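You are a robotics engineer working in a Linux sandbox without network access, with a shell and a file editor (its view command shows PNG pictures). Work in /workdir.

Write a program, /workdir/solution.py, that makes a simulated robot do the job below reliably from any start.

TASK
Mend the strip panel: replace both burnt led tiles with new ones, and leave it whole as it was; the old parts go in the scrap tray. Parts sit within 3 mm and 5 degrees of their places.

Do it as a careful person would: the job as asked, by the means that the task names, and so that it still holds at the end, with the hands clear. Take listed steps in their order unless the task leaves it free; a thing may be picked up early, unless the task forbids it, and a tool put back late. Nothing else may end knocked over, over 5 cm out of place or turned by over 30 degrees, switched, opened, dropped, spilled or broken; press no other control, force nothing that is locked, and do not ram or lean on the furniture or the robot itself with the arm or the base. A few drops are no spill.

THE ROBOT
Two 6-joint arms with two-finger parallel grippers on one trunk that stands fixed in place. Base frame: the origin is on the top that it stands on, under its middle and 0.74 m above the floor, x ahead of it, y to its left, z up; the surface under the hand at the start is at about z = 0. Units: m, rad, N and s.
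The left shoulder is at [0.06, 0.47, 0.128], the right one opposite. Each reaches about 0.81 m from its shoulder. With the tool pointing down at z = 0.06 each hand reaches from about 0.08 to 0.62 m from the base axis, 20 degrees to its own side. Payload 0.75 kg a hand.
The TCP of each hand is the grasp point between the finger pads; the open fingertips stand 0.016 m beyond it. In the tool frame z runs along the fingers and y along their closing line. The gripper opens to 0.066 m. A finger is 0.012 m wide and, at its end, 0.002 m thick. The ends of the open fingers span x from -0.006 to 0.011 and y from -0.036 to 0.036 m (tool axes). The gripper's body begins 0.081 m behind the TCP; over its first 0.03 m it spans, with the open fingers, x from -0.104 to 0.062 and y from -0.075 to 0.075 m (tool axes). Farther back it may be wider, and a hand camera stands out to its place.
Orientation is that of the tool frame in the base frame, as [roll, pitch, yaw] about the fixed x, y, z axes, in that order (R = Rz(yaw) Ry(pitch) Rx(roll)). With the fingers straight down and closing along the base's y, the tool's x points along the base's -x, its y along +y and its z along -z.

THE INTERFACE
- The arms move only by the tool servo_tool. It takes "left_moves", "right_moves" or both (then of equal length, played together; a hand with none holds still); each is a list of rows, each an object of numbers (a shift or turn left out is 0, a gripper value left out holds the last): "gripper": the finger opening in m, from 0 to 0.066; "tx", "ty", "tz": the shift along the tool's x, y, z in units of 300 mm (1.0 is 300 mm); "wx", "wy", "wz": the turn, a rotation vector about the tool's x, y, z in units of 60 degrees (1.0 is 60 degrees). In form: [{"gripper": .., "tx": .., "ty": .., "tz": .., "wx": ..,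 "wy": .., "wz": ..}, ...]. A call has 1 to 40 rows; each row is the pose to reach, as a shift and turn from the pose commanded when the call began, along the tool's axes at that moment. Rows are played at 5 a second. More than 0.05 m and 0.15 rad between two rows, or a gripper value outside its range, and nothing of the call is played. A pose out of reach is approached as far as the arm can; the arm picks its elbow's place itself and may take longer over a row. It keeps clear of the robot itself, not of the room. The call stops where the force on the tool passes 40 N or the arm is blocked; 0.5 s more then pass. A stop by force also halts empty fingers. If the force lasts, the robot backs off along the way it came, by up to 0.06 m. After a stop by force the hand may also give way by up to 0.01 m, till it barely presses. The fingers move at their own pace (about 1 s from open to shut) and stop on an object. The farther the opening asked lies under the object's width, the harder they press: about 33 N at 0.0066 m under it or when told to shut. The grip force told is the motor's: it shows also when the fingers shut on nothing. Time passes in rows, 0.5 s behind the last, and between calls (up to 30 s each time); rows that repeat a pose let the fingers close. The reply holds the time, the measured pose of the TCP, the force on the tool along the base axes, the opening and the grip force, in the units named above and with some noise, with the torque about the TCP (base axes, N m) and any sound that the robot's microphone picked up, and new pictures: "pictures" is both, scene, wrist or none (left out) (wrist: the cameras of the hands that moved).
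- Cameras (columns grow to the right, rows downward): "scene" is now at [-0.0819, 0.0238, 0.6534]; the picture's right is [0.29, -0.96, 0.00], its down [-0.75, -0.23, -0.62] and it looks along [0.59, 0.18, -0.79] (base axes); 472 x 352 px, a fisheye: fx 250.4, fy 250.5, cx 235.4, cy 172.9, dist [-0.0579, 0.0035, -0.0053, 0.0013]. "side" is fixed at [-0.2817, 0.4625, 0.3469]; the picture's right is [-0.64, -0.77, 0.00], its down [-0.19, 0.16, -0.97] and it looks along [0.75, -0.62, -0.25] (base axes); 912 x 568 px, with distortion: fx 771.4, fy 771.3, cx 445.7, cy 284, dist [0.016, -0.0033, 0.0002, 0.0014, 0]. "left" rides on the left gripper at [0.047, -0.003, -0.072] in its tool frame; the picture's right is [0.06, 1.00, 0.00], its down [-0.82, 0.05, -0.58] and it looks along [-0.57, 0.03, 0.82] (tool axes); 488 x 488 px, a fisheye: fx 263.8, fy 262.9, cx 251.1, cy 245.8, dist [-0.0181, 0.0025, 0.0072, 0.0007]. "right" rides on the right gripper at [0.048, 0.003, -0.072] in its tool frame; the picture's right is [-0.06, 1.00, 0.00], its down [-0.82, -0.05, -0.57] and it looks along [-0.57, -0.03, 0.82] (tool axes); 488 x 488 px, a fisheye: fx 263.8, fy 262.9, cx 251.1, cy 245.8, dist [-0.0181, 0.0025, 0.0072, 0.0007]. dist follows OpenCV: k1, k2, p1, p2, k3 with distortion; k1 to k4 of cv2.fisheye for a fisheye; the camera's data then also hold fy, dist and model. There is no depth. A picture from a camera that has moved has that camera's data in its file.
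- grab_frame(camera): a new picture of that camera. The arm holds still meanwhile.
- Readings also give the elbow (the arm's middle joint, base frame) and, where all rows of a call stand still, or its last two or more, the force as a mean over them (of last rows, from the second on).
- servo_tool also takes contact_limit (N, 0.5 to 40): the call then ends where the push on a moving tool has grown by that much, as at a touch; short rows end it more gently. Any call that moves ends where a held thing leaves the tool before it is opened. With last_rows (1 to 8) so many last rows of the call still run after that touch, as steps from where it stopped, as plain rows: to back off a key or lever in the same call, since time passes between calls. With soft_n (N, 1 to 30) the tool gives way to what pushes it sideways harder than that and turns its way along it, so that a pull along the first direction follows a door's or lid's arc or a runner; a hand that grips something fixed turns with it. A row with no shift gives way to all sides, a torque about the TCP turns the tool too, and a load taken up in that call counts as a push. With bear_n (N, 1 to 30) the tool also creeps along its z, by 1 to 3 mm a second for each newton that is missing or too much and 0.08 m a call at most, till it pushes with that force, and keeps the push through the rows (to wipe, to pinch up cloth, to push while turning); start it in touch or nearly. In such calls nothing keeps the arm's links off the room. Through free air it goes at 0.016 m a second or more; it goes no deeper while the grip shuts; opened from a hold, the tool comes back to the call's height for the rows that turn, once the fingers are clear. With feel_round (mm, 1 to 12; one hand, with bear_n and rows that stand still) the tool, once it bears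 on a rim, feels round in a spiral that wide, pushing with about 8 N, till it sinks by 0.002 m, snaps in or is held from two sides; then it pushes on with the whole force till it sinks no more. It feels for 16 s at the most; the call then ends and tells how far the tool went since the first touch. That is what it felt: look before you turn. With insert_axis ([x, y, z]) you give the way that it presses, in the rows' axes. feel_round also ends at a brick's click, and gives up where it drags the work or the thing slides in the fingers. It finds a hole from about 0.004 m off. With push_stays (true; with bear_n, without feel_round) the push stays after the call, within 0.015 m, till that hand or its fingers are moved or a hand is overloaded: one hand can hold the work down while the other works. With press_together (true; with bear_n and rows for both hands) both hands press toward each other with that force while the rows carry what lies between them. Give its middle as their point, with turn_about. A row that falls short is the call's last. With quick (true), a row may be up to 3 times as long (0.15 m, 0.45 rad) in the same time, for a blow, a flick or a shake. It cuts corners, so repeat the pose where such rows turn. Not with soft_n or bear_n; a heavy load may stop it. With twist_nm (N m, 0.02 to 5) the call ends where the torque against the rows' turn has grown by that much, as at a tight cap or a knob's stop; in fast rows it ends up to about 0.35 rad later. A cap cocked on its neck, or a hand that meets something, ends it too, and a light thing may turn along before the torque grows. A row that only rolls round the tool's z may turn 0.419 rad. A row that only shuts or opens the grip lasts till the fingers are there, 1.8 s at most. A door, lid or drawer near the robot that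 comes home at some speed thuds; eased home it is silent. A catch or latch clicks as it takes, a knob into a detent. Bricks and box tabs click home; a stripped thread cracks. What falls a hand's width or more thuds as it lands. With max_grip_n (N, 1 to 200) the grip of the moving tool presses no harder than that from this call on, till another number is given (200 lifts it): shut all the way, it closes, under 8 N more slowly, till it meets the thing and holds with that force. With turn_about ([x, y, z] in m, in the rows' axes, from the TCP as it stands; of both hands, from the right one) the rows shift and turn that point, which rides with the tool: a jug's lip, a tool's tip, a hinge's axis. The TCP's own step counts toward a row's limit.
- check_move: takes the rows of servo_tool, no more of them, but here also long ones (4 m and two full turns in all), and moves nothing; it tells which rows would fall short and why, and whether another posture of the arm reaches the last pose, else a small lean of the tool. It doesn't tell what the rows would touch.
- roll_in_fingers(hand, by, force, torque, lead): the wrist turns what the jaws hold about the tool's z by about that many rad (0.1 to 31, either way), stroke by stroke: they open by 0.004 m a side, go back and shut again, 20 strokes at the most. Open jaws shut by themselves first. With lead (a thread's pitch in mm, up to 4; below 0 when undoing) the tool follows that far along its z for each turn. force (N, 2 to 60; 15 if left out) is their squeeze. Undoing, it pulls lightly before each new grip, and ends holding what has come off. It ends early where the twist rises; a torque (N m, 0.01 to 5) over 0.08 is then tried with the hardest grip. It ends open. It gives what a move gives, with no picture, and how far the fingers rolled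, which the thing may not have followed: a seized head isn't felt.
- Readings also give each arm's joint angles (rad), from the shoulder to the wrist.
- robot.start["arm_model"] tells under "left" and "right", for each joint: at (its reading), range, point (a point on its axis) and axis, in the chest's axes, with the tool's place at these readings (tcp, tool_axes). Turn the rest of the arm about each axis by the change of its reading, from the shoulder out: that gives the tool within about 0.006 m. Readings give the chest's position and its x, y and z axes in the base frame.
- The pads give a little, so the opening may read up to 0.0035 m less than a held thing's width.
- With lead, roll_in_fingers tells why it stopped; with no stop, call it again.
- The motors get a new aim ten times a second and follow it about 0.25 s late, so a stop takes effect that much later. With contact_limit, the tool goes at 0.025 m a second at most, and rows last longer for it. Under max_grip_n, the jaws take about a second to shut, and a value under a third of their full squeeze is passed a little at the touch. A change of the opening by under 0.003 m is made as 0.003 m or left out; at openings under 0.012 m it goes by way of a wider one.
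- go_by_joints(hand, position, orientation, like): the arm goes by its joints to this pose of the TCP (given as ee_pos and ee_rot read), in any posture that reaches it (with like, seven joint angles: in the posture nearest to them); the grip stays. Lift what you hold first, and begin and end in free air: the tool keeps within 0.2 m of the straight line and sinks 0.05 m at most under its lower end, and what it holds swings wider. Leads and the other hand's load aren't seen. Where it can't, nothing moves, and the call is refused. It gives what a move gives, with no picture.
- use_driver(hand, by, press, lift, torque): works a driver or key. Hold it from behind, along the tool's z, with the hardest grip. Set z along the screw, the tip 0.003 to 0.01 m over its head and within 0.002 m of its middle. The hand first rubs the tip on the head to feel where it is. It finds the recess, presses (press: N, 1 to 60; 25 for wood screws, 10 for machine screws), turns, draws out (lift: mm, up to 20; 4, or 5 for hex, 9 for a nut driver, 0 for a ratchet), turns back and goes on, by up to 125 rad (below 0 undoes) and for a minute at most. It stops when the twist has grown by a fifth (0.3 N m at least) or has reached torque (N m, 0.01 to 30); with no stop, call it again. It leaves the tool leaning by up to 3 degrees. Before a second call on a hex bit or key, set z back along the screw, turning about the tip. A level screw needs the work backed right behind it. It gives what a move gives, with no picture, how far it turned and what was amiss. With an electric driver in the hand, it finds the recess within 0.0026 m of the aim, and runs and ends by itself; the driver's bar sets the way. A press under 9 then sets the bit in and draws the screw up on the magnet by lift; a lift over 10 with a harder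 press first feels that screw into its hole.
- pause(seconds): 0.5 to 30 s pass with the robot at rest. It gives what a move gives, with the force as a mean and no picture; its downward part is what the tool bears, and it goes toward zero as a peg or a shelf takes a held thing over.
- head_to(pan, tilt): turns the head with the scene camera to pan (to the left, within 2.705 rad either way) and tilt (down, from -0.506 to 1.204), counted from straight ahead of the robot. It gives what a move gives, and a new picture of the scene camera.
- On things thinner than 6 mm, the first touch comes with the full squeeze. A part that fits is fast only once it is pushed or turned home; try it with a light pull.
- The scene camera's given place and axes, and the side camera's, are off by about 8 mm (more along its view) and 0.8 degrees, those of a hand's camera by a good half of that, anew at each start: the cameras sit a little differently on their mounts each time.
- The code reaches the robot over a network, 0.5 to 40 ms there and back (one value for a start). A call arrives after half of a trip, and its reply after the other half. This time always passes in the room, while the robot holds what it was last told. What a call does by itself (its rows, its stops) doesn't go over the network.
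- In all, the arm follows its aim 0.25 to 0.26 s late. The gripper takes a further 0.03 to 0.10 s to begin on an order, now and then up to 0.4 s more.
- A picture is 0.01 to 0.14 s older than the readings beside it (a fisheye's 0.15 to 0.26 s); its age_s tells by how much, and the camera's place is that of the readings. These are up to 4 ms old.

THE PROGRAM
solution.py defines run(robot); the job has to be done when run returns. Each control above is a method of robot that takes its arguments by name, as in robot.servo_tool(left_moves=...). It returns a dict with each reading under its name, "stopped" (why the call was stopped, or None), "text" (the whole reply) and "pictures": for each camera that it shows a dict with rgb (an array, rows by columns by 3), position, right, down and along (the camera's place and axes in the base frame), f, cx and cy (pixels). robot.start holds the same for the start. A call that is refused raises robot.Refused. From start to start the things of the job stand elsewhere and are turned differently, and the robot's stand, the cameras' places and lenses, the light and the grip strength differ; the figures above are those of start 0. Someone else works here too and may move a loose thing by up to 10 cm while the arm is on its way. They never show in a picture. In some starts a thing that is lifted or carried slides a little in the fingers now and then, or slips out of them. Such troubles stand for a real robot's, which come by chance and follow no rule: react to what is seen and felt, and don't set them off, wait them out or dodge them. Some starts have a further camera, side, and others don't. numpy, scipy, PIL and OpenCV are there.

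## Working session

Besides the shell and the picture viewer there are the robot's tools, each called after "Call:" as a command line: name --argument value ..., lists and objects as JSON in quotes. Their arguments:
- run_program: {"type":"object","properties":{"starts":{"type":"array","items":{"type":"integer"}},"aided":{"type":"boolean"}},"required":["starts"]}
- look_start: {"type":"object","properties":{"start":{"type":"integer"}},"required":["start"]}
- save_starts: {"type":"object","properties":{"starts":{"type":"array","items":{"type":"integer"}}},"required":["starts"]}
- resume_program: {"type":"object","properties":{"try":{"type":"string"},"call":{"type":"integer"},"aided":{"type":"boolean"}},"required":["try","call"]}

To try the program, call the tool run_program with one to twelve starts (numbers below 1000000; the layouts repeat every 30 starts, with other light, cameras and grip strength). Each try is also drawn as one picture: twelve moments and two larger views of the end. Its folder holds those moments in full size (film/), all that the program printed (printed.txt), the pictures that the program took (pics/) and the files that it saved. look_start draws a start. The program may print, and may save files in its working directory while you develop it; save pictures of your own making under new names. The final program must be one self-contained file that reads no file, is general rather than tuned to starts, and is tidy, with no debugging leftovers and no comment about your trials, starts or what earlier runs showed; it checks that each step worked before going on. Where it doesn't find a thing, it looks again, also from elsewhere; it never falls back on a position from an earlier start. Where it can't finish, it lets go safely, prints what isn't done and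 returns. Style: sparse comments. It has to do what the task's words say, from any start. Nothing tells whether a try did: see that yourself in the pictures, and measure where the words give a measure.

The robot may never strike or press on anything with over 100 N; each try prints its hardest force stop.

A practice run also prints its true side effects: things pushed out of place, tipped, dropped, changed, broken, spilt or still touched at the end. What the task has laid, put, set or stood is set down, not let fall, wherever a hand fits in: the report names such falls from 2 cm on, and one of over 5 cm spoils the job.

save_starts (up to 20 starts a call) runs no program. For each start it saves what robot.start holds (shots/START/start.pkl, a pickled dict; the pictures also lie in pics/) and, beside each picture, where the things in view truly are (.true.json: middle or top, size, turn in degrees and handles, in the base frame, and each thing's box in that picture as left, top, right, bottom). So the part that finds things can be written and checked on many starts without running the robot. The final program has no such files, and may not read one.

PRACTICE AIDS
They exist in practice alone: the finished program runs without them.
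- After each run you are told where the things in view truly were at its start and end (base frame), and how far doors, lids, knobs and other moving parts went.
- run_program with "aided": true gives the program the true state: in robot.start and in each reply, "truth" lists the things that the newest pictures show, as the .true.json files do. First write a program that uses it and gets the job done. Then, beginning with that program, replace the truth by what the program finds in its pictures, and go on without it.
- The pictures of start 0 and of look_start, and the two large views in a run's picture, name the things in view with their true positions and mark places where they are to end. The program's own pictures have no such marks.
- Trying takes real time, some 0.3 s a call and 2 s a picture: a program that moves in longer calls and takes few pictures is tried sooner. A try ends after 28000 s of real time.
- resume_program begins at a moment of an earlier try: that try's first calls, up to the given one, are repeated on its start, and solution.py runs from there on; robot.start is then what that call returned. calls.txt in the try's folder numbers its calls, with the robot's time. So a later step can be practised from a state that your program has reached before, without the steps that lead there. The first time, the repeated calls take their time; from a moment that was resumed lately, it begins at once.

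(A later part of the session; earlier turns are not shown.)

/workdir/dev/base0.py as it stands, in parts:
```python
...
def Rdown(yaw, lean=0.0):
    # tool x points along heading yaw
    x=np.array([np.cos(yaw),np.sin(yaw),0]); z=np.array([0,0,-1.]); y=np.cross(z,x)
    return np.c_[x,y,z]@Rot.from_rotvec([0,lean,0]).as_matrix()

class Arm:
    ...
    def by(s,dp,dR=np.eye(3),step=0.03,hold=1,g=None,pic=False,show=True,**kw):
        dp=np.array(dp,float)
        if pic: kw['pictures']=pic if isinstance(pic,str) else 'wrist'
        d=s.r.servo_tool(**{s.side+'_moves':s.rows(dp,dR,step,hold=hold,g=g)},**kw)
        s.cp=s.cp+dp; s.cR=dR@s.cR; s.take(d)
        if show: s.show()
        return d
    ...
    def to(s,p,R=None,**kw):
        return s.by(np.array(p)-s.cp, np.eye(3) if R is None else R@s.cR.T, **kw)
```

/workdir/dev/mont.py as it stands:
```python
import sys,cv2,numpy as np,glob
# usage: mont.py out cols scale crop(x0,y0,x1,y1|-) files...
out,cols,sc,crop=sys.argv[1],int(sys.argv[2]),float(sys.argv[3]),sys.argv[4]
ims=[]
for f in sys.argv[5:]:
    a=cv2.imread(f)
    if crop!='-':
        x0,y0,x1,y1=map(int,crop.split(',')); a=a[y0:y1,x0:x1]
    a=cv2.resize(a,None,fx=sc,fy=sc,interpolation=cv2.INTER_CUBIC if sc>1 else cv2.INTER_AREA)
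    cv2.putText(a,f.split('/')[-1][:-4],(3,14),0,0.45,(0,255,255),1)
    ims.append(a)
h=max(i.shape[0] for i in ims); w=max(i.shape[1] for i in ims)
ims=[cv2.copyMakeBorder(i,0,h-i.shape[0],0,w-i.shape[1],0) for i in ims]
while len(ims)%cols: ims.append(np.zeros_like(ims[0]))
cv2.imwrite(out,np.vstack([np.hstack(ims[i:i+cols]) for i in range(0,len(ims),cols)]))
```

View /workdir/tmp/a.png

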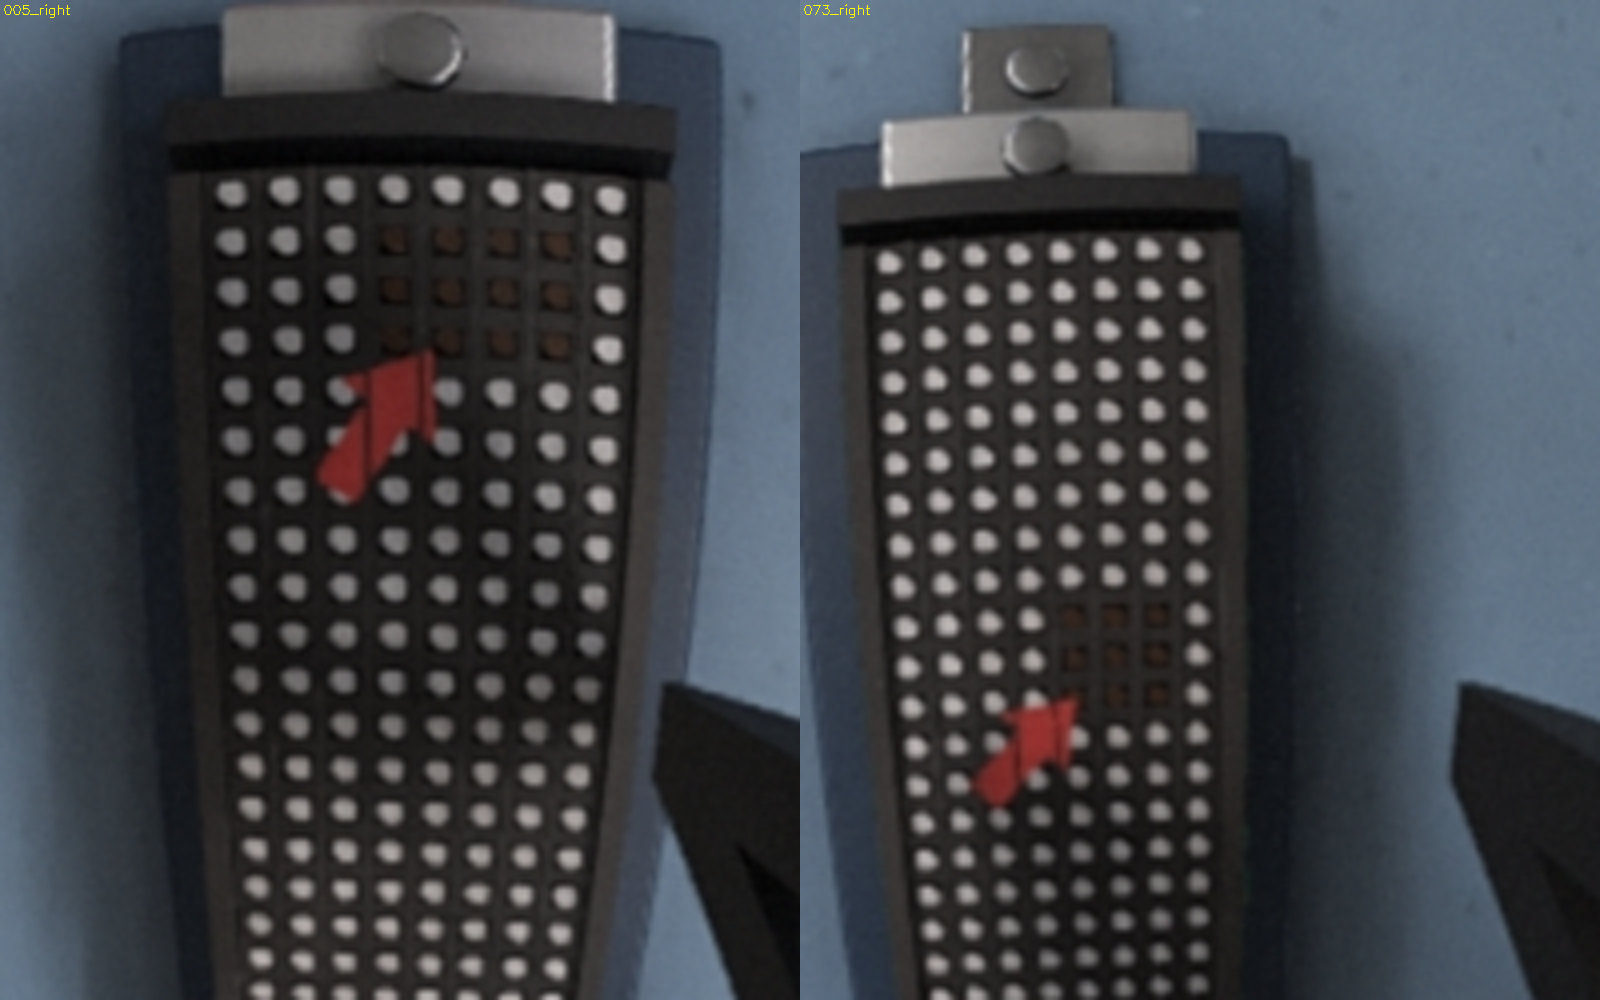

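```bash
cd /workdir; cat > dev/vis0.py <<'E'
import numpy as np, cv2
from scipy.spatial.transform import Rotation as Rot
from scipy.spatial import cKDTree
from scipy.optimize import least_squares
PITCH=0.0048
def pose(R=None,p=(0,0,0)):
    T=np.eye(4)
    if R is not None: T[:3,:3]=R
    T[:3,3]=p
    return T
def inv(T):
    return pose(T[:3,:3].T,-T[:3,:3].T@T[:3,3])
def apply(T,P):
    return np.asarray(P)@T[:3,:3].T+T[:3,3]
def twist(v):
    return pose(Rot.from_rotvec(v[3:]).as_matrix(),v[:3])
def untwist(T):
    return np.r_[T[:3,3],Rot.from_matrix(T[:3,:3]).as_rotvec()]
def fmt(T):
    v=untwist(T); return '[%7.1f %7.1f %7.1f | %6.2f %6.2f %6.2f]'%(*(v[:3]*1e3),*np.degrees(v[3:]))

class View:
    def __init__(self,pic):
        self.rgb=np.asarray(pic['rgb'])
        u,_,vt=np.linalg.svd(np.c_[pic['right'],pic['down'],pic['along']])
        self.T=pose(u@vt,pic['position'])
        self.f=np.array([pic['f'],pic.get('fy',pic['f'])]); self.c=np.array([pic['cx'],pic['cy']])
        self.k=np.asarray(pic['dist'],float)
    def bend(self,t):
        s=t*t; k=self.k
        return t*(1+s*(k[0]+s*(k[1]+s*(k[2]+s*k[3]))))
    def project(self,P):
        r=np.maximum(np.hypot(P[...,0],P[...,1]),1e-9)
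        t=np.minimum(np.arctan2(r,P[...,2]),1.5)
        return P[...,:2]*(self.bend(t)/r)[...,None]*self.f+self.c
    def rays(self,px):
        d=(np.asarray(px,float)-self.c)/self.f; r=np.maximum(np.linalg.norm(d,axis=-1),1e-9); t=r.copy()
        for _ in range(8): t=t*r/self.bend(t)
        return np.concatenate([d*(np.sin(t)/r)[...,None],np.cos(t)[...,None]],-1)
    def flat(self,T,box,res,img=None):
        xs=np.arange(box[0],box[1],res); ys=np.arange(box[2],box[3],res)
        P=xs[None,:,None]*T[:3,0]+ys[:,None,None]*T[:3,1]+T[:3,3]
        px=self.project(P).astype(np.float32)
        return cv2.remap(self.rgb if img is None else img,px[...,0],px[...,1],cv2.INTER_CUBIC,borderMode=cv2.BORDER_CONSTANT)

def find_dots(view,T,box,res=0.0006):
    g=view.flat(T,box,res).min(2).astype(np.float32)
    a=cv2.GaussianBlur(g,(0,0),0.0008/res); b=cv2.GaussianBlur(g,(0,0),0.0022/res)
    d=(a-b)/(b+12)
    n=int(0.002/res)*2+1
    top=(d>=cv2.dilate(d,np.ones((n,n),np.uint8)))&(d>0.03)
    top[[0,-1]]=False; top[:,[0,-1]]=False
    y,x=np.nonzero(top); d=a-b
    dx=(d[y,x+1]-d[y,x-1])/2; dy=(d[y+1,x]-d[y-1,x])/2
    xx=d[y,x+1]+d[y,x-1]-2*d[y,x]; yy=d[y+1,x]+d[y-1,x]-2*d[y,x]
    xy=(d[y+1,x+1]+d[y-1,x-1]-d[y+1,x-1]-d[y-1,x+1])/4
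    det=xx*yy-xy*xy
    ok=det>0.14*(xx+yy)**2
    det=np.where(ok,det,1)
    x=x-np.clip((yy*dx-xy*dy)/det,-1,1); y=y-np.clip((xx*dy-xy*dx)/det,-1,1)
    P=np.c_[box[0]+x*res,box[2]+y*res,0*x][ok]
    return P[:,:2],view.project(apply(T,P))

def lattices(P,least=12):
    if len(P)<least: return []
    tree=cKDTree(P); dist,near=tree.query(P,5)
    used=np.zeros(len(P),bool); out=[]
    for s in np.argsort(dist[:,4]/dist[:,1]):
        if used[s] or not 0.7*PITCH<dist[s,1]<1.3*PITCH or dist[s,4]>1.3*dist[s,1]: continue
        v=P[near[s,1:]]-P[s]
        v=v[np.argsort((np.arctan2(v[:,1],v[:,0])+np.pi/4)%(2*np.pi))]
        if max(np.linalg.norm(v[0]+v[2]),np.linalg.norm(v[1]+v[3]))>0.2*PITCH: continue
        cells={(0,0):s}; todo=[((0,0),np.array([v[0]-v[2],v[1]-v[3]])/2)]; mine={s}
        while todo:
            (i,j),B=todo.pop(0)
            for ax,sg in ((0,1),(0,-1),(1,1),(1,-1)):
                key=(i+sg*(ax==0),j+sg*(ax==1))
                if key in cells: continue
                e,n=tree.query(P[cells[i,j]]+sg*B[ax])
                if e>0.2*PITCH or n in mine or used[n]: continue
                C=B.copy(); C[ax]=0.7*B[ax]+0.3*sg*(P[n]-P[cells[i,j]])
                cells[key]=n; mine.add(n); todo.append((key,C))
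        for _ in range(2):
            cells={(i,j):n for (i,j),n in cells.items() if any((i+a,j) in cells and (i,j+b) in cells and (i+a,j+b) in cells for a in (1,-1) for b in (1,-1))}
        if len(cells)>=least:
            ids=np.array(list(cells.values())); used[ids]=True
            out.append((np.array(list(cells)),ids))
    return sorted(out,key=lambda l:-len(l[1]))

def fit(view,T,P,px):
    f=lambda v:(view.project(apply(T@twist(v),P))-px).ravel()
    r=least_squares(f,np.zeros(6),x_scale=[.001]*3+[.02]*3,loss='soft_l1',f_scale=0.4)
    return T@twist(r.x),r.fun.reshape(-1,2)
def load(path):
    import json
    d=json.load(open(path[:-4]+'.json')); d['rgb']=cv2.imread(path)[...,::-1].copy(); return View(d)
E
cat > tmp/t1.py <<'E'
import sys,glob,time; sys.path.insert(0,'dev')
from vis0 import *
np.set_printoptions(precision=3,suppress=True,linewidth=200)
data=[]
for f in sorted(glob.glob('runs/003_start0/pics/*_right.png'))+['runs/003_start0/pics/000_left.png']:
    v=load(f); t=time.time()
    W=pose(p=(0.31,-0.01,0.052)); T=inv(v.T)@W
    P,px=find_dots(v,T,(-0.07,0.07,-0.16,0.16)); L=lattices(P)
    ij,ids=L[0]; ij=ij-ij.min(0)
    M=np.c_[(ij[:,0]-3.5)*PITCH,(ij[:,1]-23.5)*PITCH,0*ij[:,0]]
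    T2,res=fit(v,T,M,px[ids])
    print(f[-13:],len(P),[len(l[1]) for l in L],ij.max(0),'rms',res.std().round(3),fmt(inv(W)@v.T@T2),'%.2f'%(time.time()-t))
    if ij[:,1].max()==47: data.append((v,T2,ij,px[ids]))
def model(ij,a):
    t=ij[:,1]//8
    return np.c_[(ij[:,0]-3.5)*a[1]*1e-3,(ij[:,1]%8-3.5)*a[0]*1e-3+(t-2.5)*0.0384,0*t]
def f(x):
    out=[]
    for n,(v,T,ij,px) in enumerate(data):
        w=View.__new__(View); w.f=v.f*(1+x[2]); w.c=v.c+x[3:5]; w.k=v.k+[x[5],0,0,0]
        out.append((w.project(apply(T@twist(x[6+6*n:12+6*n]),model(ij,x)))-px).ravel())
    return np.concatenate(out)
x0=np.r_[4.8,4.8,np.zeros(4+6*len(data))]
r=least_squares(f,x0,x_scale='jac',loss='soft_l1',f_scale=0.3); print(r.x[:6],r.fun.std())
E
python3 tmp/t1.py
```

```text
000_right.png 357 [205] [ 7 28] rms 0.082 [  -13.7    14.4    26.7 |   4.97   3.09  -0.84] 0.04
002_right.png 452 [349] [ 7 47] rms 0.117 [  -10.7     4.8     9.5 |   3.96   4.47  -1.28] 0.03
003_right.png 425 [347] [ 7 47] rms 0.127 [   -6.9     2.1     8.7 |   3.92   4.46  -2.06] 0.03
004_right.png 419 [325] [ 8 45] rms 0.187 [   -8.3     0.4     8.4 |   3.88   4.38  -2.52] 0.03
005_right.png 409 [313] [ 7 44] rms 0.153 [   -2.2    -1.0     8.3 |   3.82   4.35  -2.76] 0.03
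062_right.png 447 [349] [ 7 47] rms 0.118 [   -9.9     3.6     9.9 |   3.89   4.50  -1.59] 0.03
065_right.png 294 [235] [ 7 31] rms 0.134 [  -14.0     6.7     7.7 |   3.10   4.92  -1.61] 0.03
066_right.png 285 [227] [ 7 30] rms 0.129 [  -10.6     4.8     6.9 |   3.13   4.73  -2.09] 0.03
067_right.png 288 [214] [ 7 29] rms 0.227 [   -7.4     3.4     6.7 |   3.12   4.46  -2.61] 0.03
069_right.png 285 [207] [ 8 28] rms 0.227 [   -5.9     1.8     6.9 |   2.99   4.46  -2.83] 0.03
070_right.png 300 [217] [ 9 28] rms 0.192 [  -14.1     4.2     8.1 |   3.14   4.60  -2.26] 0.03
071_right.png 305 [174] [ 7 22] rms 0.156 [   -8.4    33.0     9.3 |   3.18   4.61  -2.23] 0.03
073_right.png 472 [349] [ 7 47] rms 0.119 [   -8.9     1.7     4.8 |   2.82   4.57  -1.82] 0.03
/000_left.png 491 [352] [ 8 47] rms 0.095 [   -5.1    -6.0     0.2 |  -0.78   1.51  -0.48] 0.03
[ 4.803  4.811  0.004 -0.151 -0.832 -0.001] 0.11140076091784758
```

```bash
cd /workdir; cat > dev/base1.py <<'E'
W=pose(p=(0.31,-0.01,0.054))
def panel_fix(v,Tprior,glob=False,skip=None):
    P,px=find_dots(v,Tprior,(-0.05,0.05,-0.15,0.15)); L=lattices(P)
    if not L: return None
    ij,ids=L[0]
    if glob:
        cnt=np.bincount(ij[:,0]-ij[:,0].min()); i0=ij[:,0].min()+np.argmax(np.convolve(cnt,np.ones(8),'valid'))
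        ij=ij-[i0,ij[:,1].min()]; print('glob',ij.max(0))
    else:
        off=np.median(P[ids]/PITCH+[3.5,23.5]-ij,0); print('  idx resid',off-np.round(off))
        ij=ij+np.round(off).astype(int)
    ok=(ij[:,0]>=0)&(ij[:,0]<8); ij=ij[ok]; ids=ids[ok]
    M=np.c_[(ij[:,0]-3.5)*PITCH,(ij[:,1]-23.5)*PITCH,0*ij[:,0]]
    T,res=fit(v,Tprior,M,px[ids]); return T,len(ids),res.std()
class VArm(Arm):
    def __init__(s,r,side):
        super().__init__(r,side); s.dp=np.zeros(3); s.dR=np.eye(3); s.hist=[]
        s.X=inv(pose(s.R,s.p))@View(r.start['pictures'][side]).T if 'pictures' in r.start and side in r.start['pictures'] else None
    def true(s): return pose(s.dR@s.R,s.p+s.dp)
    def look(s,glob=False):
        d=s.r.grab_frame(camera=s.side); v=View(d['pictures'][s.side])
        if s.X is None: s.X=inv(pose(s.R,s.p))@v.T
        o=panel_fix(v,inv(s.true()@s.X)@W,glob)
        if o is None: print('no fix'); return
        T=W@inv(o[0])@inv(s.X)
        s.dp=T[:3,3]-s.p; s.dR=T[:3,:3]@s.R.T
        print('fix n',o[1],'rms %.2f'%o[2],'true p',T[:3,3],'off',fmt(pose(s.dR,s.dp)))
    def err(s,p,R):
        T=s.true(); return np.array(p)-T[:3,3], R@T[:3,:3].T
    def go(s,p,R,n=1,gain=1.0,**kw):
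        s.to(np.array(p)-s.dp,s.dR.T@R,show=False,**kw)
        for i in range(n-1):
            e,E=s.err(p,R); s.by(e*gain,Rot.from_rotvec(Rot.from_matrix(E).as_rotvec()*gain).as_matrix(),show=False)
        e,E=s.err(p,R); print('go',np.array(p),'left',fmt(pose(E,e)),'F',s.F,s.d['stopped'] or '')
    def truth(s,names=('mask','burnt')):
        for t in s.d.get('truth',[]) if not isinstance(s.d.get('truth'),dict) else s.d['truth']['things']:
            if any(n in t['name'] for n in names): print('   ',t['name'],t['centre'],t['yaw'],t['tilt'])
    def extra(s):
        print('   >',[l for l in s.d['text'].split('\n') if not l.startswith(('left_','right_','chest','head','time_s','right joints','left joints'))],'grip',s.d[s.side+'_gripper_force'])
E
cat > dev/e2.py <<'E'
def run(robot):
    L=Arm(robot,'left'); A=VArm(robot,'right')
    L.to([0.25,0.3,0.25])
    R=Rdown(-np.pi/2)
    A.go([0.31,-0.068,0.16],R,hold=3); A.look(True)
    A.go([0.31,-0.068,0.10],R,n=3); A.look()
    A.go([0.31,-0.068,0.075],R,n=3); A.look()
    A.go([0.31,-0.068,0.057],R,n=3); A.look()
    A.by([0,0,0],g=0.0,hold=6,pic='both'); A.extra(); A.look()
    for i in range(12):
        A.by([0,0,0.005],pic=True); A.extra(); A.truth()
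    robot.grab_frame(camera='side')
    A.go([0.31,-0.068,0.12],R,pic='both'); A.truth()
    A.go([0.20,-0.15,0.12],R,pic='both'); A.truth()
    A.go([0.20,-0.15,0.04],R,pic='both'); A.truth()
    A.by([0,0,-0.03],contact_limit=5,pic='both'); A.extra(); A.truth()
    A.by([0,0,0],g=0.066,hold=6,pic='both'); A.truth()
    A.cp=A.p.copy()
    A.by([0,0,0.04],pic='both'); A.truth()
    A.by([0,0,0.06],pic='both'); A.truth()
    A.go([0.31,-0.106,0.12],R,n=2); A.look()
    A.go([0.31,-0.106,0.075],R,n=3); A.look()
    robot.grab_frame(camera='side')
E
cat dev/base0.py dev/vis0.py dev/base1.py dev/e2.py > solution.py
```

```text
(no output)
```

Call:
run_program --starts '[0]' --aided true

```text
start 0: the program ran to its end; ended at 44 s after 45 calls; force stops 0; side effects: none; picture: runs/004_start0/film.png
truly, at the start (base frame, m): led tile middle [0.31, 0.086, 0.044], turned -90.0 degrees; led tile middle [0.439, -0.013, 0.008], turned -6.0 degrees; led tile middle [0.31, 0.009, 0.044], turned -90.0 degrees; led tile middle [0.31, -0.029, 0.044], turned -90.0 degrees; led tile middle [0.31, -0.068, 0.044], turned -90.0 degrees; led tile middle [0.158, 0.007, 0.008], turned -18.0 degrees; louvred mask middle [0.31, 0.048, 0.046], turned -90.0 degrees; louvred mask middle [0.31, -0.068, 0.046], turned -90.0 degrees; burnt led tile middle [0.31, 0.048, 0.044], turned -90.0 degrees; burnt led tile middle [0.31, -0.106, 0.044], turned -90.0 degrees; scrap tray inside top [0.33, -0.285, 0.004], turned -90.0 degrees; scrap tray middle [0.33, -0.285, 0.013], turned -90.0 degrees; leaflet middle [0.623, 0.054, 0.133], turned -85.0 degrees; blue driver middle [0.36, 0.475, 0.01], turned -89.0 degrees; short green bar middle [0.265, 0.475, 0.009],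 turned -2.0 degrees
truly, at the end (base frame, m): led tile middle [0.31, 0.086, 0.044], turned -90.0 degrees; led tile middle [0.439, -0.013, 0.008], turned -6.0 degrees; led tile middle [0.31, 0.009, 0.044], turned -90.0 degrees; led tile middle [0.31, -0.029, 0.044], turned -90.0 degrees; led tile middle [0.31, -0.068, 0.044], turned -90.0 degrees; led tile middle [0.158, 0.007, 0.008], turned -18.0 degrees; louvred mask middle [0.31, 0.048, 0.046], turned -90.0 degrees; louvred mask middle [0.202, -0.148, 0.01], turned -88.0 degrees; burnt led tile middle [0.31, 0.048, 0.044], turned -90.0 degrees; burnt led tile middle [0.31, -0.106, 0.044], turned -90.0 degrees; scrap tray inside top [0.33, -0.285, 0.004], turned -90.0 degrees; scrap tray middle [0.33, -0.285, 0.013], turned -90.0 degrees; short green bar middle [0.265, 0.475, 0.009], turned -2.0 degrees; blue driver middle [0.36, 0.475, 0.01], turned -89.0 degrees; long green bar middle [0.265, 0.525, 0.009], turned -94.0 degrees; long green bar middle [0.362, 0.525, 0.009], turned -88.0 degrees
.0 0
    burnt led tile [0.31, -0.106, 0.044] -90.0 0
go [ 0.2  -0.15  0.04] left [   -4.1     0.7    -4.9 |  -0.66   0.85   0.18] F [0.6 0.6 1.2] 
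    louvred mask [0.31, 0.048, 0.046] -90.0 0
    louvred mask [0.204, -0.149, 0.037] -89.0 2
    burnt led tile [0.31, 0.048, 0.044] -90.0 0
    burnt led tile [0.31, -0.106, 0.044] -90.0 0
 right t 33.8 cmd [ 0.1948 -0.1563  0.0137] p [ 0.1987 -0.1561  0.0223] err mm [3.9 0.2 8.6] rerr [ 0.61 -0.7   0.01] F [0.3 0.3 0.3] w 0.0434 stopped in row 2 (right hand): the force on the tool changed by as much as was asked; the commanded pose now lies on the row's line, as far along as the tool got
   > ["stopped in row 2 (right hand): the force on the tool changed by as much as was asked; the commanded pose now lies on the row's line, as far along as the tool got"] grip 33.3
    louvred mask [0.31, 0.048, 0.046] -90.0 0
    louvred mask [0.202, -0.148, 0.01] -88.0 0
    burnt led tile [0.31, 0.048, 0.044] -90.0 0
    burnt led tile [0.31, -0.106, 0.044] -90.0 0
 right t 36.2 cmd [ 0.1948 -0.1563  0.0137] p [ 0.1995 -0.157   0.0223] err mm [ 4.7 -0.7  8.6] rerr [ 0.31 -0.85  0.  ] F [-0.1 -0.3  0. ] w 0.066 
    louvred mask [0.31, 0.048, 0.046] -90.0 0
    louvred mask [0.202, -0.148, 0.01] -88.0 0
    burnt led tile [0.31, 0.048, 0.044] -90.0 0
    burnt led tile [0.31, -0.106, 0.044] -90.0 0
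 right t 37.3 cmd [ 0.1995 -0.157   0.0623] p [ 0.1982 -0.1593  0.0566] err mm [-1.3 -2.3 -5.7] rerr [-0.47 -0.52  0.03] F [ 0.1 -0.5 -3. ] w 0.066 
    louvred mask [0.31, 0.048, 0.046] -90.0 0
    louvred mask [0.202, -0.148, 0.01] -88.0 0
    burnt led tile [0.31, 0.048, 0.044] -90.0 0
    burnt led tile [0.31, -0.106, 0.044] -90.0 0
 right t 38.4 cmd [ 0.1995 -0.157   0.1223] p [ 0.1972 -0.1601  0.1168] err mm [-2.3 -3.1 -5.5] rerr [-0.47 -0.4  -0.08] F [-0.3 -0.4 -2.4] w 0.066 
    louvred mask [0.31, 0.048, 0.046] -90.0 0
    louvred mask [0.202, -0.148, 0.01] -88.0 0
    burnt led tile [0.31, 0.048, 0.044] -90.0 0
    burnt led tile [0.31, -0.106, 0.044] -90.0 0
go [ 0.31  -0.106  0.12 ] left [   -0.6    -0.2    -0.9 |  -0.15  -0.07   0.21] F [-3.1 -2.8 -0.7] 
  idx resid [0.4306 0.3286]
fix n 293 rms 0.12 true p [ 0.3074 -0.1065  0.1207] off [    2.0     5.6    -3.9 |  -4.14  -4.06   2.59]
go [ 0.31  -0.106  0.075] left [    2.1     0.7     3.8 |   0.25  -0.34   0.10] F [-2.9 -1.2  0.4] 
  idx resid [ 0.4436 -0.1092]
fix n 237 rms 0.14 true p [ 0.3068 -0.1063  0.0711] off [    0.9     6.0    -4.0 |  -4.01  -3.81   3.43]
```

```bash
cd /workdir; grep -v "burnt\|0.31, 0.048" runs/004_start0/printed.txt | head -64 | cut -c1-190; ls runs/004_start0/pics/*.png | xargs -n1 basename | tr '\n' ' '
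```

```text
 left t 2.4 cmd [0.25 0.3  0.25] p [0.2497 0.299  0.2515] err mm [-0.3 -1.   1.5] rerr [-0.75 -0.4   0.07] F [ 1.9 -2.7  1.9] w 0.066 
go [ 0.31  -0.068  0.16 ] left [   -2.2     2.4     0.1 |   0.17   0.09   0.58] F [-3.3 -5.6 -1.7] 
glob [ 7 47]
fix n 349 rms 0.11 true p [ 0.3151 -0.0686  0.1579] off [    2.9     1.8    -2.0 |  -3.85  -4.46   1.38]
go [ 0.31  -0.068  0.1  ] left [    0.3     0.6     1.8 |   0.18  -0.10   0.10] F [-1.7 -1.3  1.2] 
  idx resid [-0.3692 -0.4672]
fix n 279 rms 0.17 true p [ 0.3128 -0.0645  0.0965] off [    6.0     5.9    -3.7 |  -3.99  -4.25   2.62]
go [ 0.31  -0.068  0.075] left [    0.1     0.5     1.6 |  -0.03  -0.13   0.33] F [1.1 1.2 0.9] 
  idx resid [ 0.2489 -0.0339]
fix n 243 rms 0.16 true p [ 0.3092 -0.0685  0.0733] off [    5.3     5.9    -3.8 |  -3.86  -4.01   3.10]
go [ 0.31  -0.068  0.057] left [   -0.9     0.5     1.3 |   0.06   0.04   0.27] F [0.3 0.9 0.6] 
  idx resid [ 0.0503 -0.1353]
fix n 234 rms 0.18 true p [ 0.3108 -0.0681  0.0559] off [    5.2     6.3    -3.6 |  -3.78  -4.01   3.27]
 right t 16.7 cmd [ 0.3007 -0.0734  0.0569] p [ 0.3066 -0.0758  0.0586] err mm [ 5.9 -2.4  1.7] rerr [ 0.06 -0.73 -0.26] F [2.1 0.9 2.4] w 0.0434 
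   > [] grip 32.9
  idx resid [0.0039 0.0304]
fix n 232 rms 0.19 true p [ 0.3118 -0.0695  0.0549] off [    5.2     6.3    -3.7 |  -3.89  -4.02   3.32]
 right t 17.6 cmd [ 0.3007 -0.0734  0.0619] p [ 0.3066 -0.0758  0.0587] err mm [ 5.9 -2.4 -3.2] rerr [ 0.06 -0.73 -0.26] F [ 1.8  1.6 -5.3] w 0.0434 
   > [] grip 32.9
    louvred mask [0.31, -0.068, 0.046] -90.0 0
 right t 18.6 cmd [ 0.3007 -0.0734  0.0669] p [ 0.3066 -0.0758  0.0588] err mm [ 5.9 -2.4 -8.1] rerr [-0.06 -0.73 -0.26] F [  1.9   3.  -13.7] w 0.0434 
   > [] grip 32.9
    louvred mask [0.31, -0.068, 0.046] -90.0 0
 right t 19.7 cmd [ 0.3007 -0.0734  0.0719] p [ 0.3059 -0.0763  0.0644] err mm [ 5.2 -2.9 -7.5] rerr [-0.44 -0.36 -0.12] F [ 2.7  1.8 -3.7] w 0.0434 
   > ['heard: pop'] grip 32.8
    louvred mask [0.31, -0.069, 0.052] -90.0 0
 right t 20.6 cmd [ 0.3007 -0.0734  0.0769] p [ 0.3058 -0.0763  0.0671] err mm [ 5.1 -2.9 -9.8] rerr [-0.72 -0.29 -0.12] F [ 4.   3.1 -5.2] w 0.0434 
   > [] grip 32.6
    louvred mask [0.31, -0.068, 0.054] -90.0 1
 right t 21.5 cmd [ 0.3007 -0.0734  0.0819] p [ 0.3059 -0.0762  0.0711] err mm [  5.2  -2.8 -10.8] rerr [-0.89 -0.22 -0.11] F [ 5.7  4.  -5.1] w 0.0434 
   > [] grip 32.5
    louvred mask [0.31, -0.068, 0.058] -90.0 1
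 right t 22.4 cmd [ 0.3007 -0.0734  0.0869] p [ 0.3025 -0.0778  0.0767] err mm [  1.8  -4.4 -10.2] rerr [-1.6   0.34 -0.2 ] F [ 0.8  0.5 -2.1] w 0.0434 
   > [] grip 32.5
    louvred mask [0.307, -0.07, 0.064] -90.0 2
 right t 23.3 cmd [ 0.3007 -0.0734  0.0919] p [ 0.3028 -0.0773  0.0814] err mm [  2.1  -3.9 -10.5] rerr [-1.49  0.33 -0.2 ] F [ 0.6 -0.2 -3.5] w 0.0434 
   > [] grip 32.9
    louvred mask [0.307, -0.07, 0.068] -90.0 2
 right t 24.2 cmd [ 0.3007 -0.0734  0.0969] p [ 0.3025 -0.0776  0.0851] err mm [  1.8  -4.2 -11.8] rerr [-1.6   0.45 -0.08] F [-0.1  0.4 -3.2] w 0.0434 
   > [] grip 32.7
    louvred mask [0.307, -0.07, 0.072] -90.0 2
 right t 25.1 cmd [ 0.3007 -0.0734  0.1019] p [ 0.3024 -0.0773  0.0912] err mm [  1.7  -3.9 -10.7] rerr [-1.48  0.45 -0.08] F [ 0.2  0.7 -2.9] w 0.0434 
   > [] grip 32.4
    louvred mask [0.307, -0.07, 0.078] -91.0 2
 right t 26.1 cmd [ 0.3007 -0.0734  0.1069] p [ 0.3021 -0.0776  0.0959] err mm [  1.4  -4.2 -11. ] rerr [-1.6   0.45  0.03] F [ 0.1  0.5 -2.4] w 0.0434 
   > [] grip 32.6
    louvred mask [0.307, -0.07, 0.083] -91.0 2
 right t 27.0 cmd [ 0.3007 -0.0734  0.1119] p [ 0.3021 -0.0772  0.1012] err mm [  1.4  -3.8 -10.7] rerr [-1.48  0.45 -0.08] F [ 0.8 -0.1 -1.3] w 0.0434 
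   > [] grip 32.5
    louvred mask [0.307, -0.07, 0.088] -91.0 2
 right t 27.9 cmd [ 0.3007 -0.0734  0.1169] p [ 0.302  -0.077   0.1063] err mm [  1.3  -3.6 -10.6] rerr [-1.48  0.45  0.03] F [ 0.3 -0.4 -3. ] w 0.0434 
   > [] grip 33.2
    louvred mask [0.307, -0.07, 0.093] -91.0 2
go [ 0.31  -0.068  0.12 ] left [    1.3     2.1    10.5 |   1.26  -0.56  -0.14] F [ 0.8  0.4 -2.8] 
    louvred mask [0.308, -0.069, 0.1] -91.0 1
go [ 0.2  -0.15  0.12] left [   -3.3     0.4     1.6 |   0.27   0.20  -0.04] F [2.2 3.6 0.5] 
    louvred mask [0.206, -0.15, 0.11] -90.0 1
go [ 0.2  -0.15  0.04] left [   -4.1     0.7    -4.9 |  -0.66   0.85   0.18] F [0.6 0.6 1.2] 
    louvred mask [0.204, -0.149, 0.037] -89.0 2
 right t 33.8 cmd [ 0.1948 -0.1563  0.0137] p [ 0.1987 -0.1561  0.0223] err mm [3.9 0.2 8.6] rerr [ 0.61 -0.7   0.01] F [0.3 0.3 0.3] w 0.0434 stopped in row 2 (right hand): the force on the
   > ["stopped in row 2 (right hand): the force on the tool changed by as much as was asked; the commanded pose now lies on the row's line, as far along as the tool got"] grip 33.3
    louvred mask [0.202, -0.148, 0.01] -88.0 0
 right t 36.2 cmd [ 0.1948 -0.1563  0.0137] p [ 0.1995 -0.157   0.0223] err mm [ 4.7 -0.7  8.6] rerr [ 0.31 -0.85  0.  ] F [-0.1 -0.3  0. ] w 0.066 
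    louvred mask [0.202, -0.148, 0.01] -88.0 0
000_left.png 000_right.png 000_scene.png 000_side.png 004_right.png 008_right.png 013_right.png 017_right.png 018_right.png 018_scene.png 019_right.png 020_right.png 021_right.png 022_right.png 023_right.png 024_right.png 025_right.png 027_right.png 028_right.png 029_right.png 030_right.png 031_right.png 032_right.png 034_side.png 035_right.png 035_scene.png 036_right.png 036_scene.png 037_right.png 037_scene.png 038_right.png 038_scene.png 039_right.png 039_scene.png 040_right.png 040_scene.png 041_right.png 041_scene.png 044_right.png 049_right.png 050_side.png 
```

```bash
cd /workdir; P=runs/004_start0/pics; python3 dev/mont.py tmp/a.png 3 1.3 40,0,450,440 $P/018_right.png $P/025_right.png $P/035_right.png $P/036_right.png $P/040_right.png $P/049_right.png; python3 dev/mont.py tmp/b.png 2 3 380,270,680,470 $P/034_side.png $P/050_side.png
```

```text
(no output)
```

View /workdir/tmp/a.png

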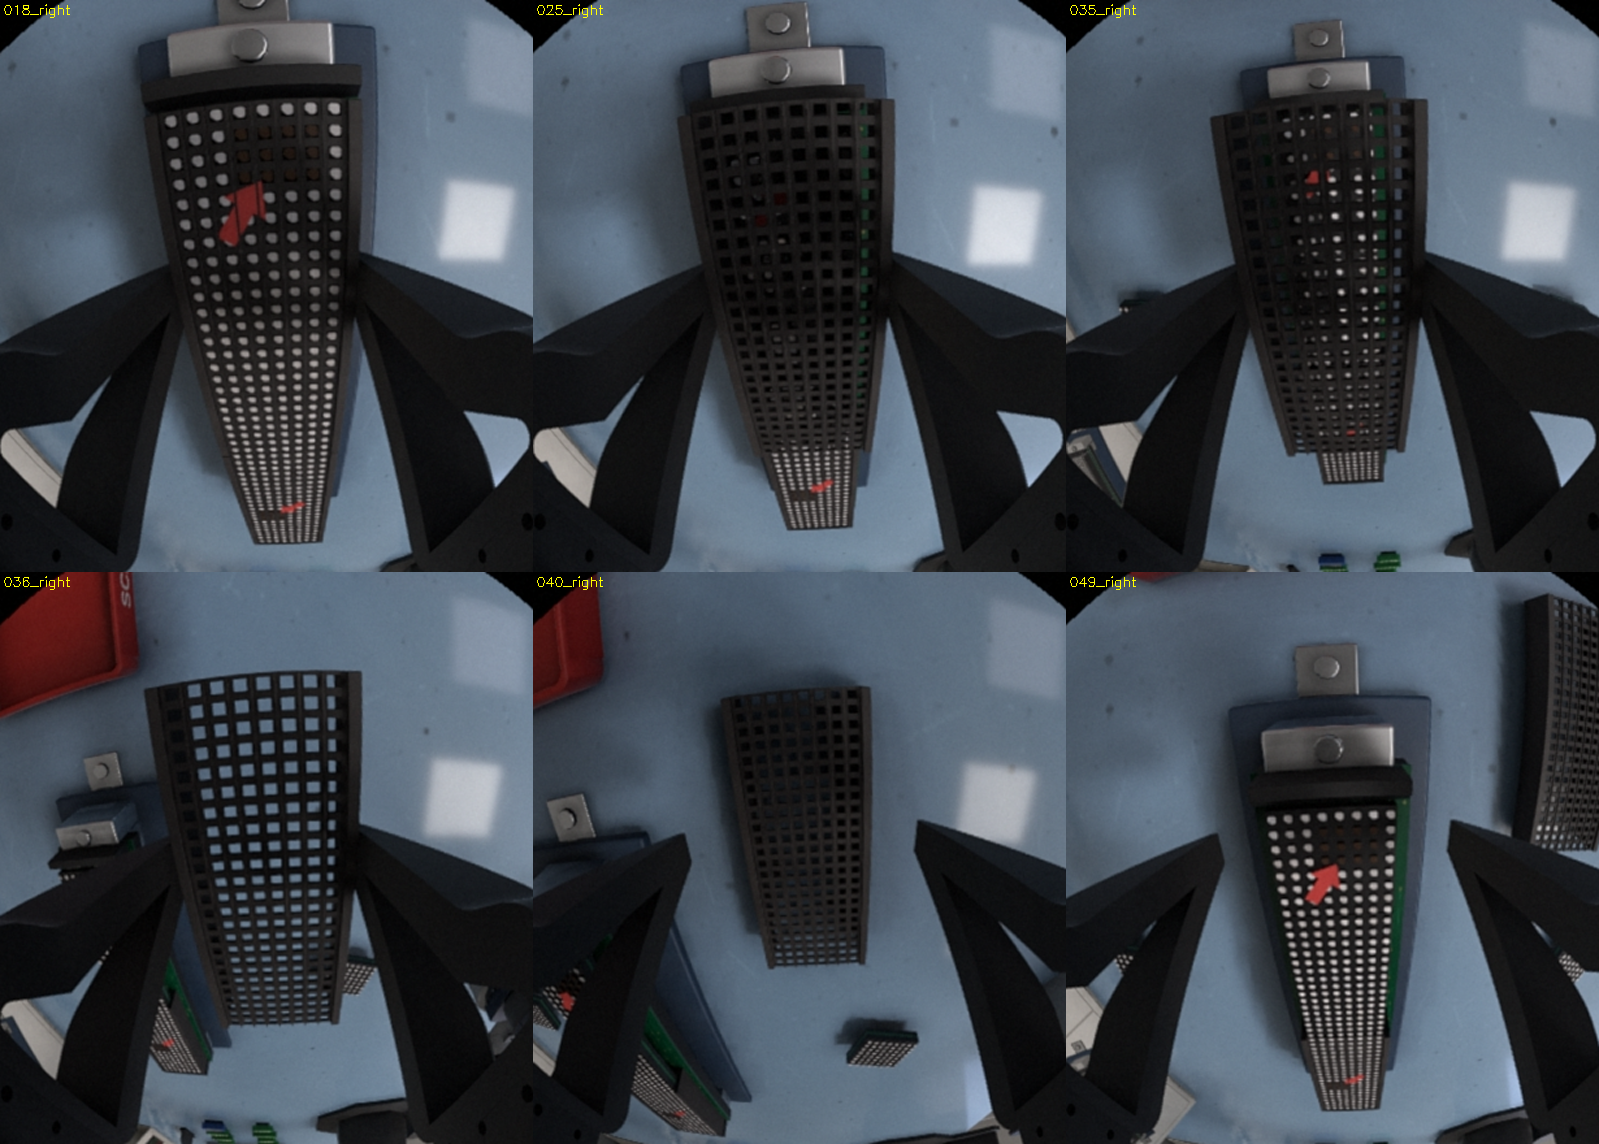

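View /workdir/tmp/b.png

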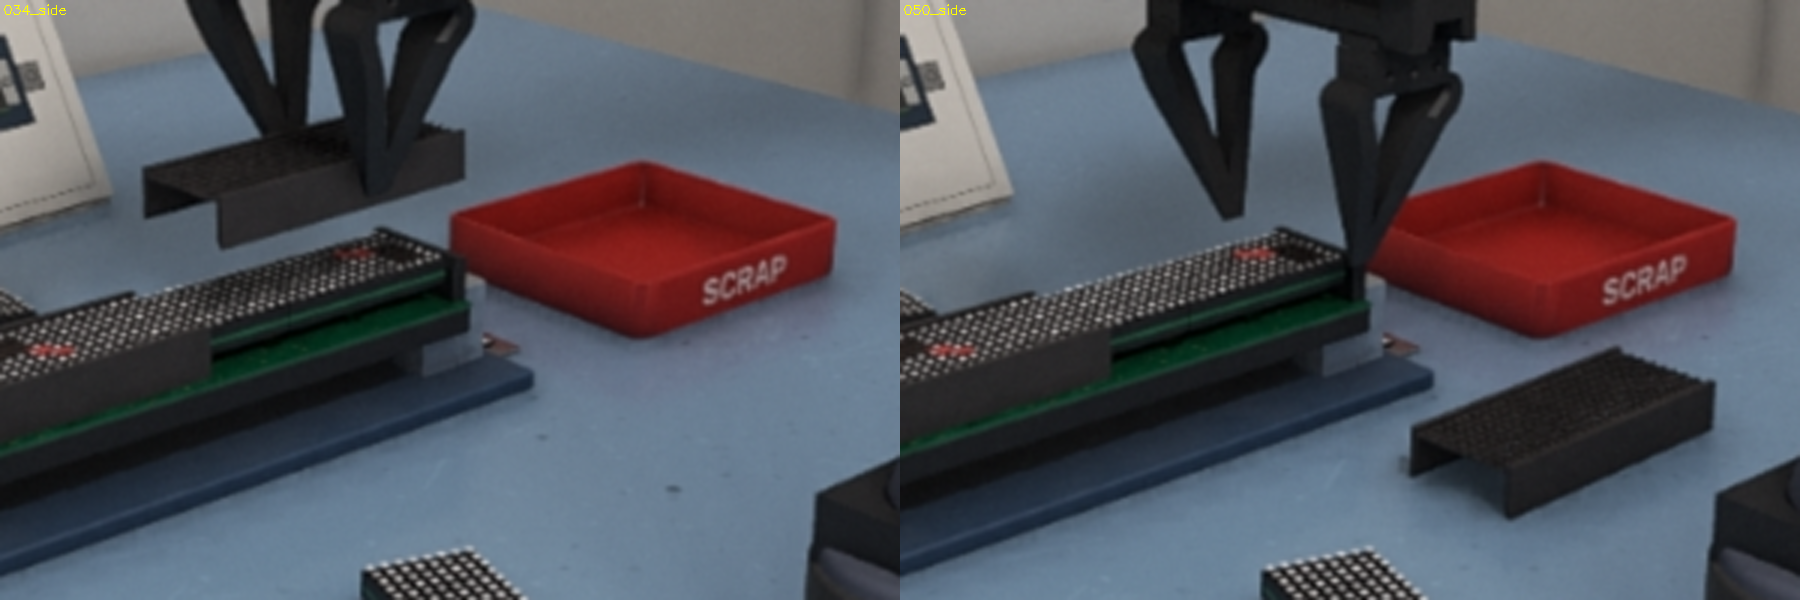

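```bash
cd /workdir; cat > dev/rec.py <<'E'

class Rec:
    def __init__(s,r):
        s._r=r; s.start=r.start; s.Refused=r.Refused; s.log=[('start',{},r.start)]
    def __getattr__(s,n):
        f=getattr(s._r,n)
        def g(**k):
            d=f(**k); s.log.append((n,k,d)); return d
        return g
    def save(s):
        import pickle; pickle.dump(s.log,open('log.pkl','wb'))
_run=run
def run(robot):
    r=Rec(robot)
    try: _run(r)
    finally: r.save()
E
cat > dev/e3.py <<'E'
def run(robot):
    L=Arm(robot,'left'); A=Arm(robot,'right')
    rng=np.random.default_rng(1)
    for H,O,sg in ((A,L,-1),(L,A,1)):
        O.to([0.25,-0.33*sg,0.25],show=False)
        for (x,y,z,yaw,lean) in [(.31,.06,.2,90,0),(.31,.06,.15,90,0),(.31,.06,.10,90,0),(.31,.10,.10,90,0),(.29,.0,.10,90,-10),(.31,-.03,.12,90,-15),(.27,.03,.2,130,0),(.25,.0,.22,180,0),(.20,.04,.2,180,0),(.32,.05,.2,180,0),(.31,.03,.2,230,0),(.33,.05,.2,270,0),(.31,-.0,.2,270,15),(.31,.05,.2,200,0),(.31,.05,.2,140,0),(.31,.08,.16,90,0),(.31,.08,.08,90,0),(.31,.08,.09,90,0),(.30,.08,.09,90,0),(.32,.08,.09,90,0),(.31,.07,.09,90,0),(.31,.09,.09,90,0)]:
            H.to([x,y*sg-0.01,z],Rdown(np.radians(yaw*sg),np.radians(lean)),hold=3,pic=True,show=False)
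        for g in (0.05,0.04,0.02,0.0,0.066):
            H.by([0,0,0.01],g=g,hold=7,pic=True,show=False)
        H.to([0.31,0.1*sg,0.25],show=False)
E
cat dev/base0.py dev/e3.py dev/rec.py > solution.py
```

```text
(no output)
```

Call:
run_program --starts '[0,4,12]'

```text
start 0: the program ran to its end; ended at 114 s after 58 calls; force stops 0; side effects: none; picture: runs/005_start0/film.png
truly, at the start (base frame, m): led tile middle [0.31, 0.086, 0.044], turned -90.0 degrees; led tile middle [0.439, -0.013, 0.008], turned -6.0 degrees; led tile middle [0.31, 0.009, 0.044], turned -90.0 degrees; led tile middle [0.31, -0.029, 0.044], turned -90.0 degrees; led tile middle [0.31, -0.068, 0.044], turned -90.0 degrees; led tile middle [0.158, 0.007, 0.008], turned -18.0 degrees; louvred mask middle [0.31, 0.048, 0.046], turned -90.0 degrees; louvred mask middle [0.31, -0.068, 0.046], turned -90.0 degrees; burnt led tile middle [0.31, 0.048, 0.044], turned -90.0 degrees; burnt led tile middle [0.31, -0.106, 0.044], turned -90.0 degrees; scrap tray inside top [0.33, -0.285, 0.004], turned -90.0 degrees; scrap tray middle [0.33, -0.285, 0.013], turned -90.0 degrees; leaflet middle [0.623, 0.054, 0.133], turned -85.0 degrees; blue driver middle [0.36, 0.475, 0.01], turned -89.0 degrees; short green bar middle [0.265, 0.475, 0.009], turned -2.0 degrees
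truly, at the end (base frame, m): led tile middle [0.31, 0.086, 0.044], turned -90.0 degrees; led tile middle [0.439, -0.013, 0.008], turned -6.0 degrees; led tile middle [0.31, 0.009, 0.044], turned -90.0 degrees; led tile middle [0.31, -0.029, 0.044], turned -90.0 degrees; led tile middle [0.31, -0.068, 0.044], turned -90.0 degrees; led tile middle [0.158, 0.007, 0.008], turned -18.0 degrees; louvred mask middle [0.31, 0.048, 0.046], turned -90.0 degrees; louvred mask middle [0.31, -0.068, 0.046], turned -90.0 degrees; burnt led tile middle [0.31, 0.048, 0.044], turned -90.0 degrees; burnt led tile middle [0.31, -0.106, 0.044], turned -90.0 degrees; scrap tray inside top [0.33, -0.285, 0.004], turned -90.0 degrees; scrap tray middle [0.33, -0.285, 0.013], turned -90.0 degrees; leaflet middle [0.623, 0.054, 0.133], turned -85.0 degrees; short green bar middle [0.265, 0.475, 0.009], turned -2.0 degrees; blue driver middle [0.36, 0.475, 0.01], turned -89.0 degrees

start 4: the program ran to its end; ended at 117 s after 58 calls; force stops 0; side effects: none; picture: runs/005_start4/film.png
truly, at the start (base frame, m): led tile middle [0.31, 0.086, 0.044], turned -90.0 degrees; led tile middle [0.401, 0.324, 0.008], turned 83.0 degrees; led tile middle [0.31, 0.009, 0.044], turned -90.0 degrees; led tile middle [0.31, -0.029, 0.044], turned -90.0 degrees; led tile middle [0.31, -0.068, 0.044], turned -90.0 degrees; led tile middle [0.434, 0.118, 0.008], turned 142.0 degrees; louvred mask middle [0.31, 0.048, 0.046], turned -90.0 degrees; louvred mask middle [0.31, -0.068, 0.046], turned -90.0 degrees; burnt led tile middle [0.31, 0.048, 0.044], turned -90.0 degrees; burnt led tile middle [0.31, -0.106, 0.044], turned -90.0 degrees; scrap tray inside top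 [0.33, -0.285, 0.004], turned -90.0 degrees; scrap tray middle [0.33, -0.285, 0.013], turned -90.0 degrees; leaflet middle [0.638, 0.004, 0.133], turned -89.0 degrees
truly, at the end (base frame, m): led tile middle [0.31, 0.086, 0.044], turned -90.0 degrees; led tile middle [0.401, 0.324, 0.008], turned 83.0 degrees; led tile middle [0.31, 0.009, 0.044], turned -90.0 degrees; led tile middle [0.31, -0.029, 0.044], turned -90.0 degrees; led tile middle [0.31, -0.068, 0.044], turned -90.0 degrees; led tile middle [0.434, 0.118, 0.008], turned 142.0 degrees; louvred mask middle [0.31, 0.048, 0.046], turned -90.0 degrees; louvred mask middle [0.31, -0.068, 0.046], turned -90.0 degrees; burnt led tile middle [0.31, 0.048, 0.044], turned -90.0 degrees; burnt led tile middle [0.31, -0.106, 0.044], turned -90.0 degrees; scrap tray inside top [0.33, -0.285, 0.004], turned -90.0 degrees; scrap tray middle [0.33, -0.285, 0.013], turned -90.0 degrees; leaflet middle [0.638, 0.004, 0.133], turned -89.0 degrees; short green bar middle [0.265, 0.475, 0.009], turned -2.0 degrees; blue driver middle [0.36, 0.475, 0.01], turned -89.0 degrees

start 12: the program ran to its end; ended at 116 s after 58 calls; force stops 0; side effects: none; picture: runs/005_start12/film.png
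truly, at the start (base frame, m): led tile middle [0.31, 0.086, 0.044], turned -90.0 degrees; led tile middle [0.424, 0.029, 0.008], turned 168.0 degrees; led tile middle [0.31, 0.009, 0.044], turned -90.0 degrees; led tile middle [0.31, -0.029, 0.044], turned -90.0 degrees; led tile middle [0.31, -0.068, 0.044], turned -90.0 degrees; led tile middle [0.438, 0.156, 0.008], turned -128.0 degrees; louvred mask middle [0.31, 0.048, 0.046], turned -90.0 degrees; louvred mask middle [0.31, -0.068, 0.046], turned -90.0 degrees; burnt led tile middle [0.31, 0.048, 0.044], turned -90.0 degrees; burnt led tile middle [0.31, -0.106, 0.044], turned -90.0 degrees; scrap tray inside top [0.33, -0.285, 0.004], turned -90.0 degrees; scrap tray middle [0.33, -0.285, 0.013], turned -90.0 degrees; leaflet middle [0.61, 0.04, 0.133], turned -86.0 degrees
truly, at the end (base frame, m): led tile middle [0.31, 0.086, 0.044], turned -90.0 degrees; led tile middle [0.424, 0.029, 0.008], turned 168.0 degrees; led tile middle [0.31, 0.009, 0.044], turned -90.0 degrees; led tile middle [0.31, -0.029, 0.044], turned -90.0 degrees; led tile middle [0.31, -0.068, 0.044], turned -90.0 degrees; led tile middle [0.438, 0.156, 0.008], turned -128.0 degrees; louvred mask middle [0.31, 0.048, 0.046], turned -90.0 degrees; louvred mask middle [0.31, -0.068, 0.046], turned -90.0 degrees; burnt led tile middle [0.31, 0.048, 0.044], turned -90.0 degrees; burnt led tile middle [0.31, -0.106, 0.044], turned -90.0 degrees; scrap tray inside top [0.33, -0.285, 0.004], turned -90.0 degrees; scrap tray middle [0.33, -0.285, 0.013], turned -90.0 degrees; leaflet middle [0.61, 0.04, 0.133], turned -86.0 degrees; blue driver middle [0.36, 0.475, 0.01], turned -89.0 degrees; short green bar middle [0.265, 0.475,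 0.009], turned -2.0 degrees
```

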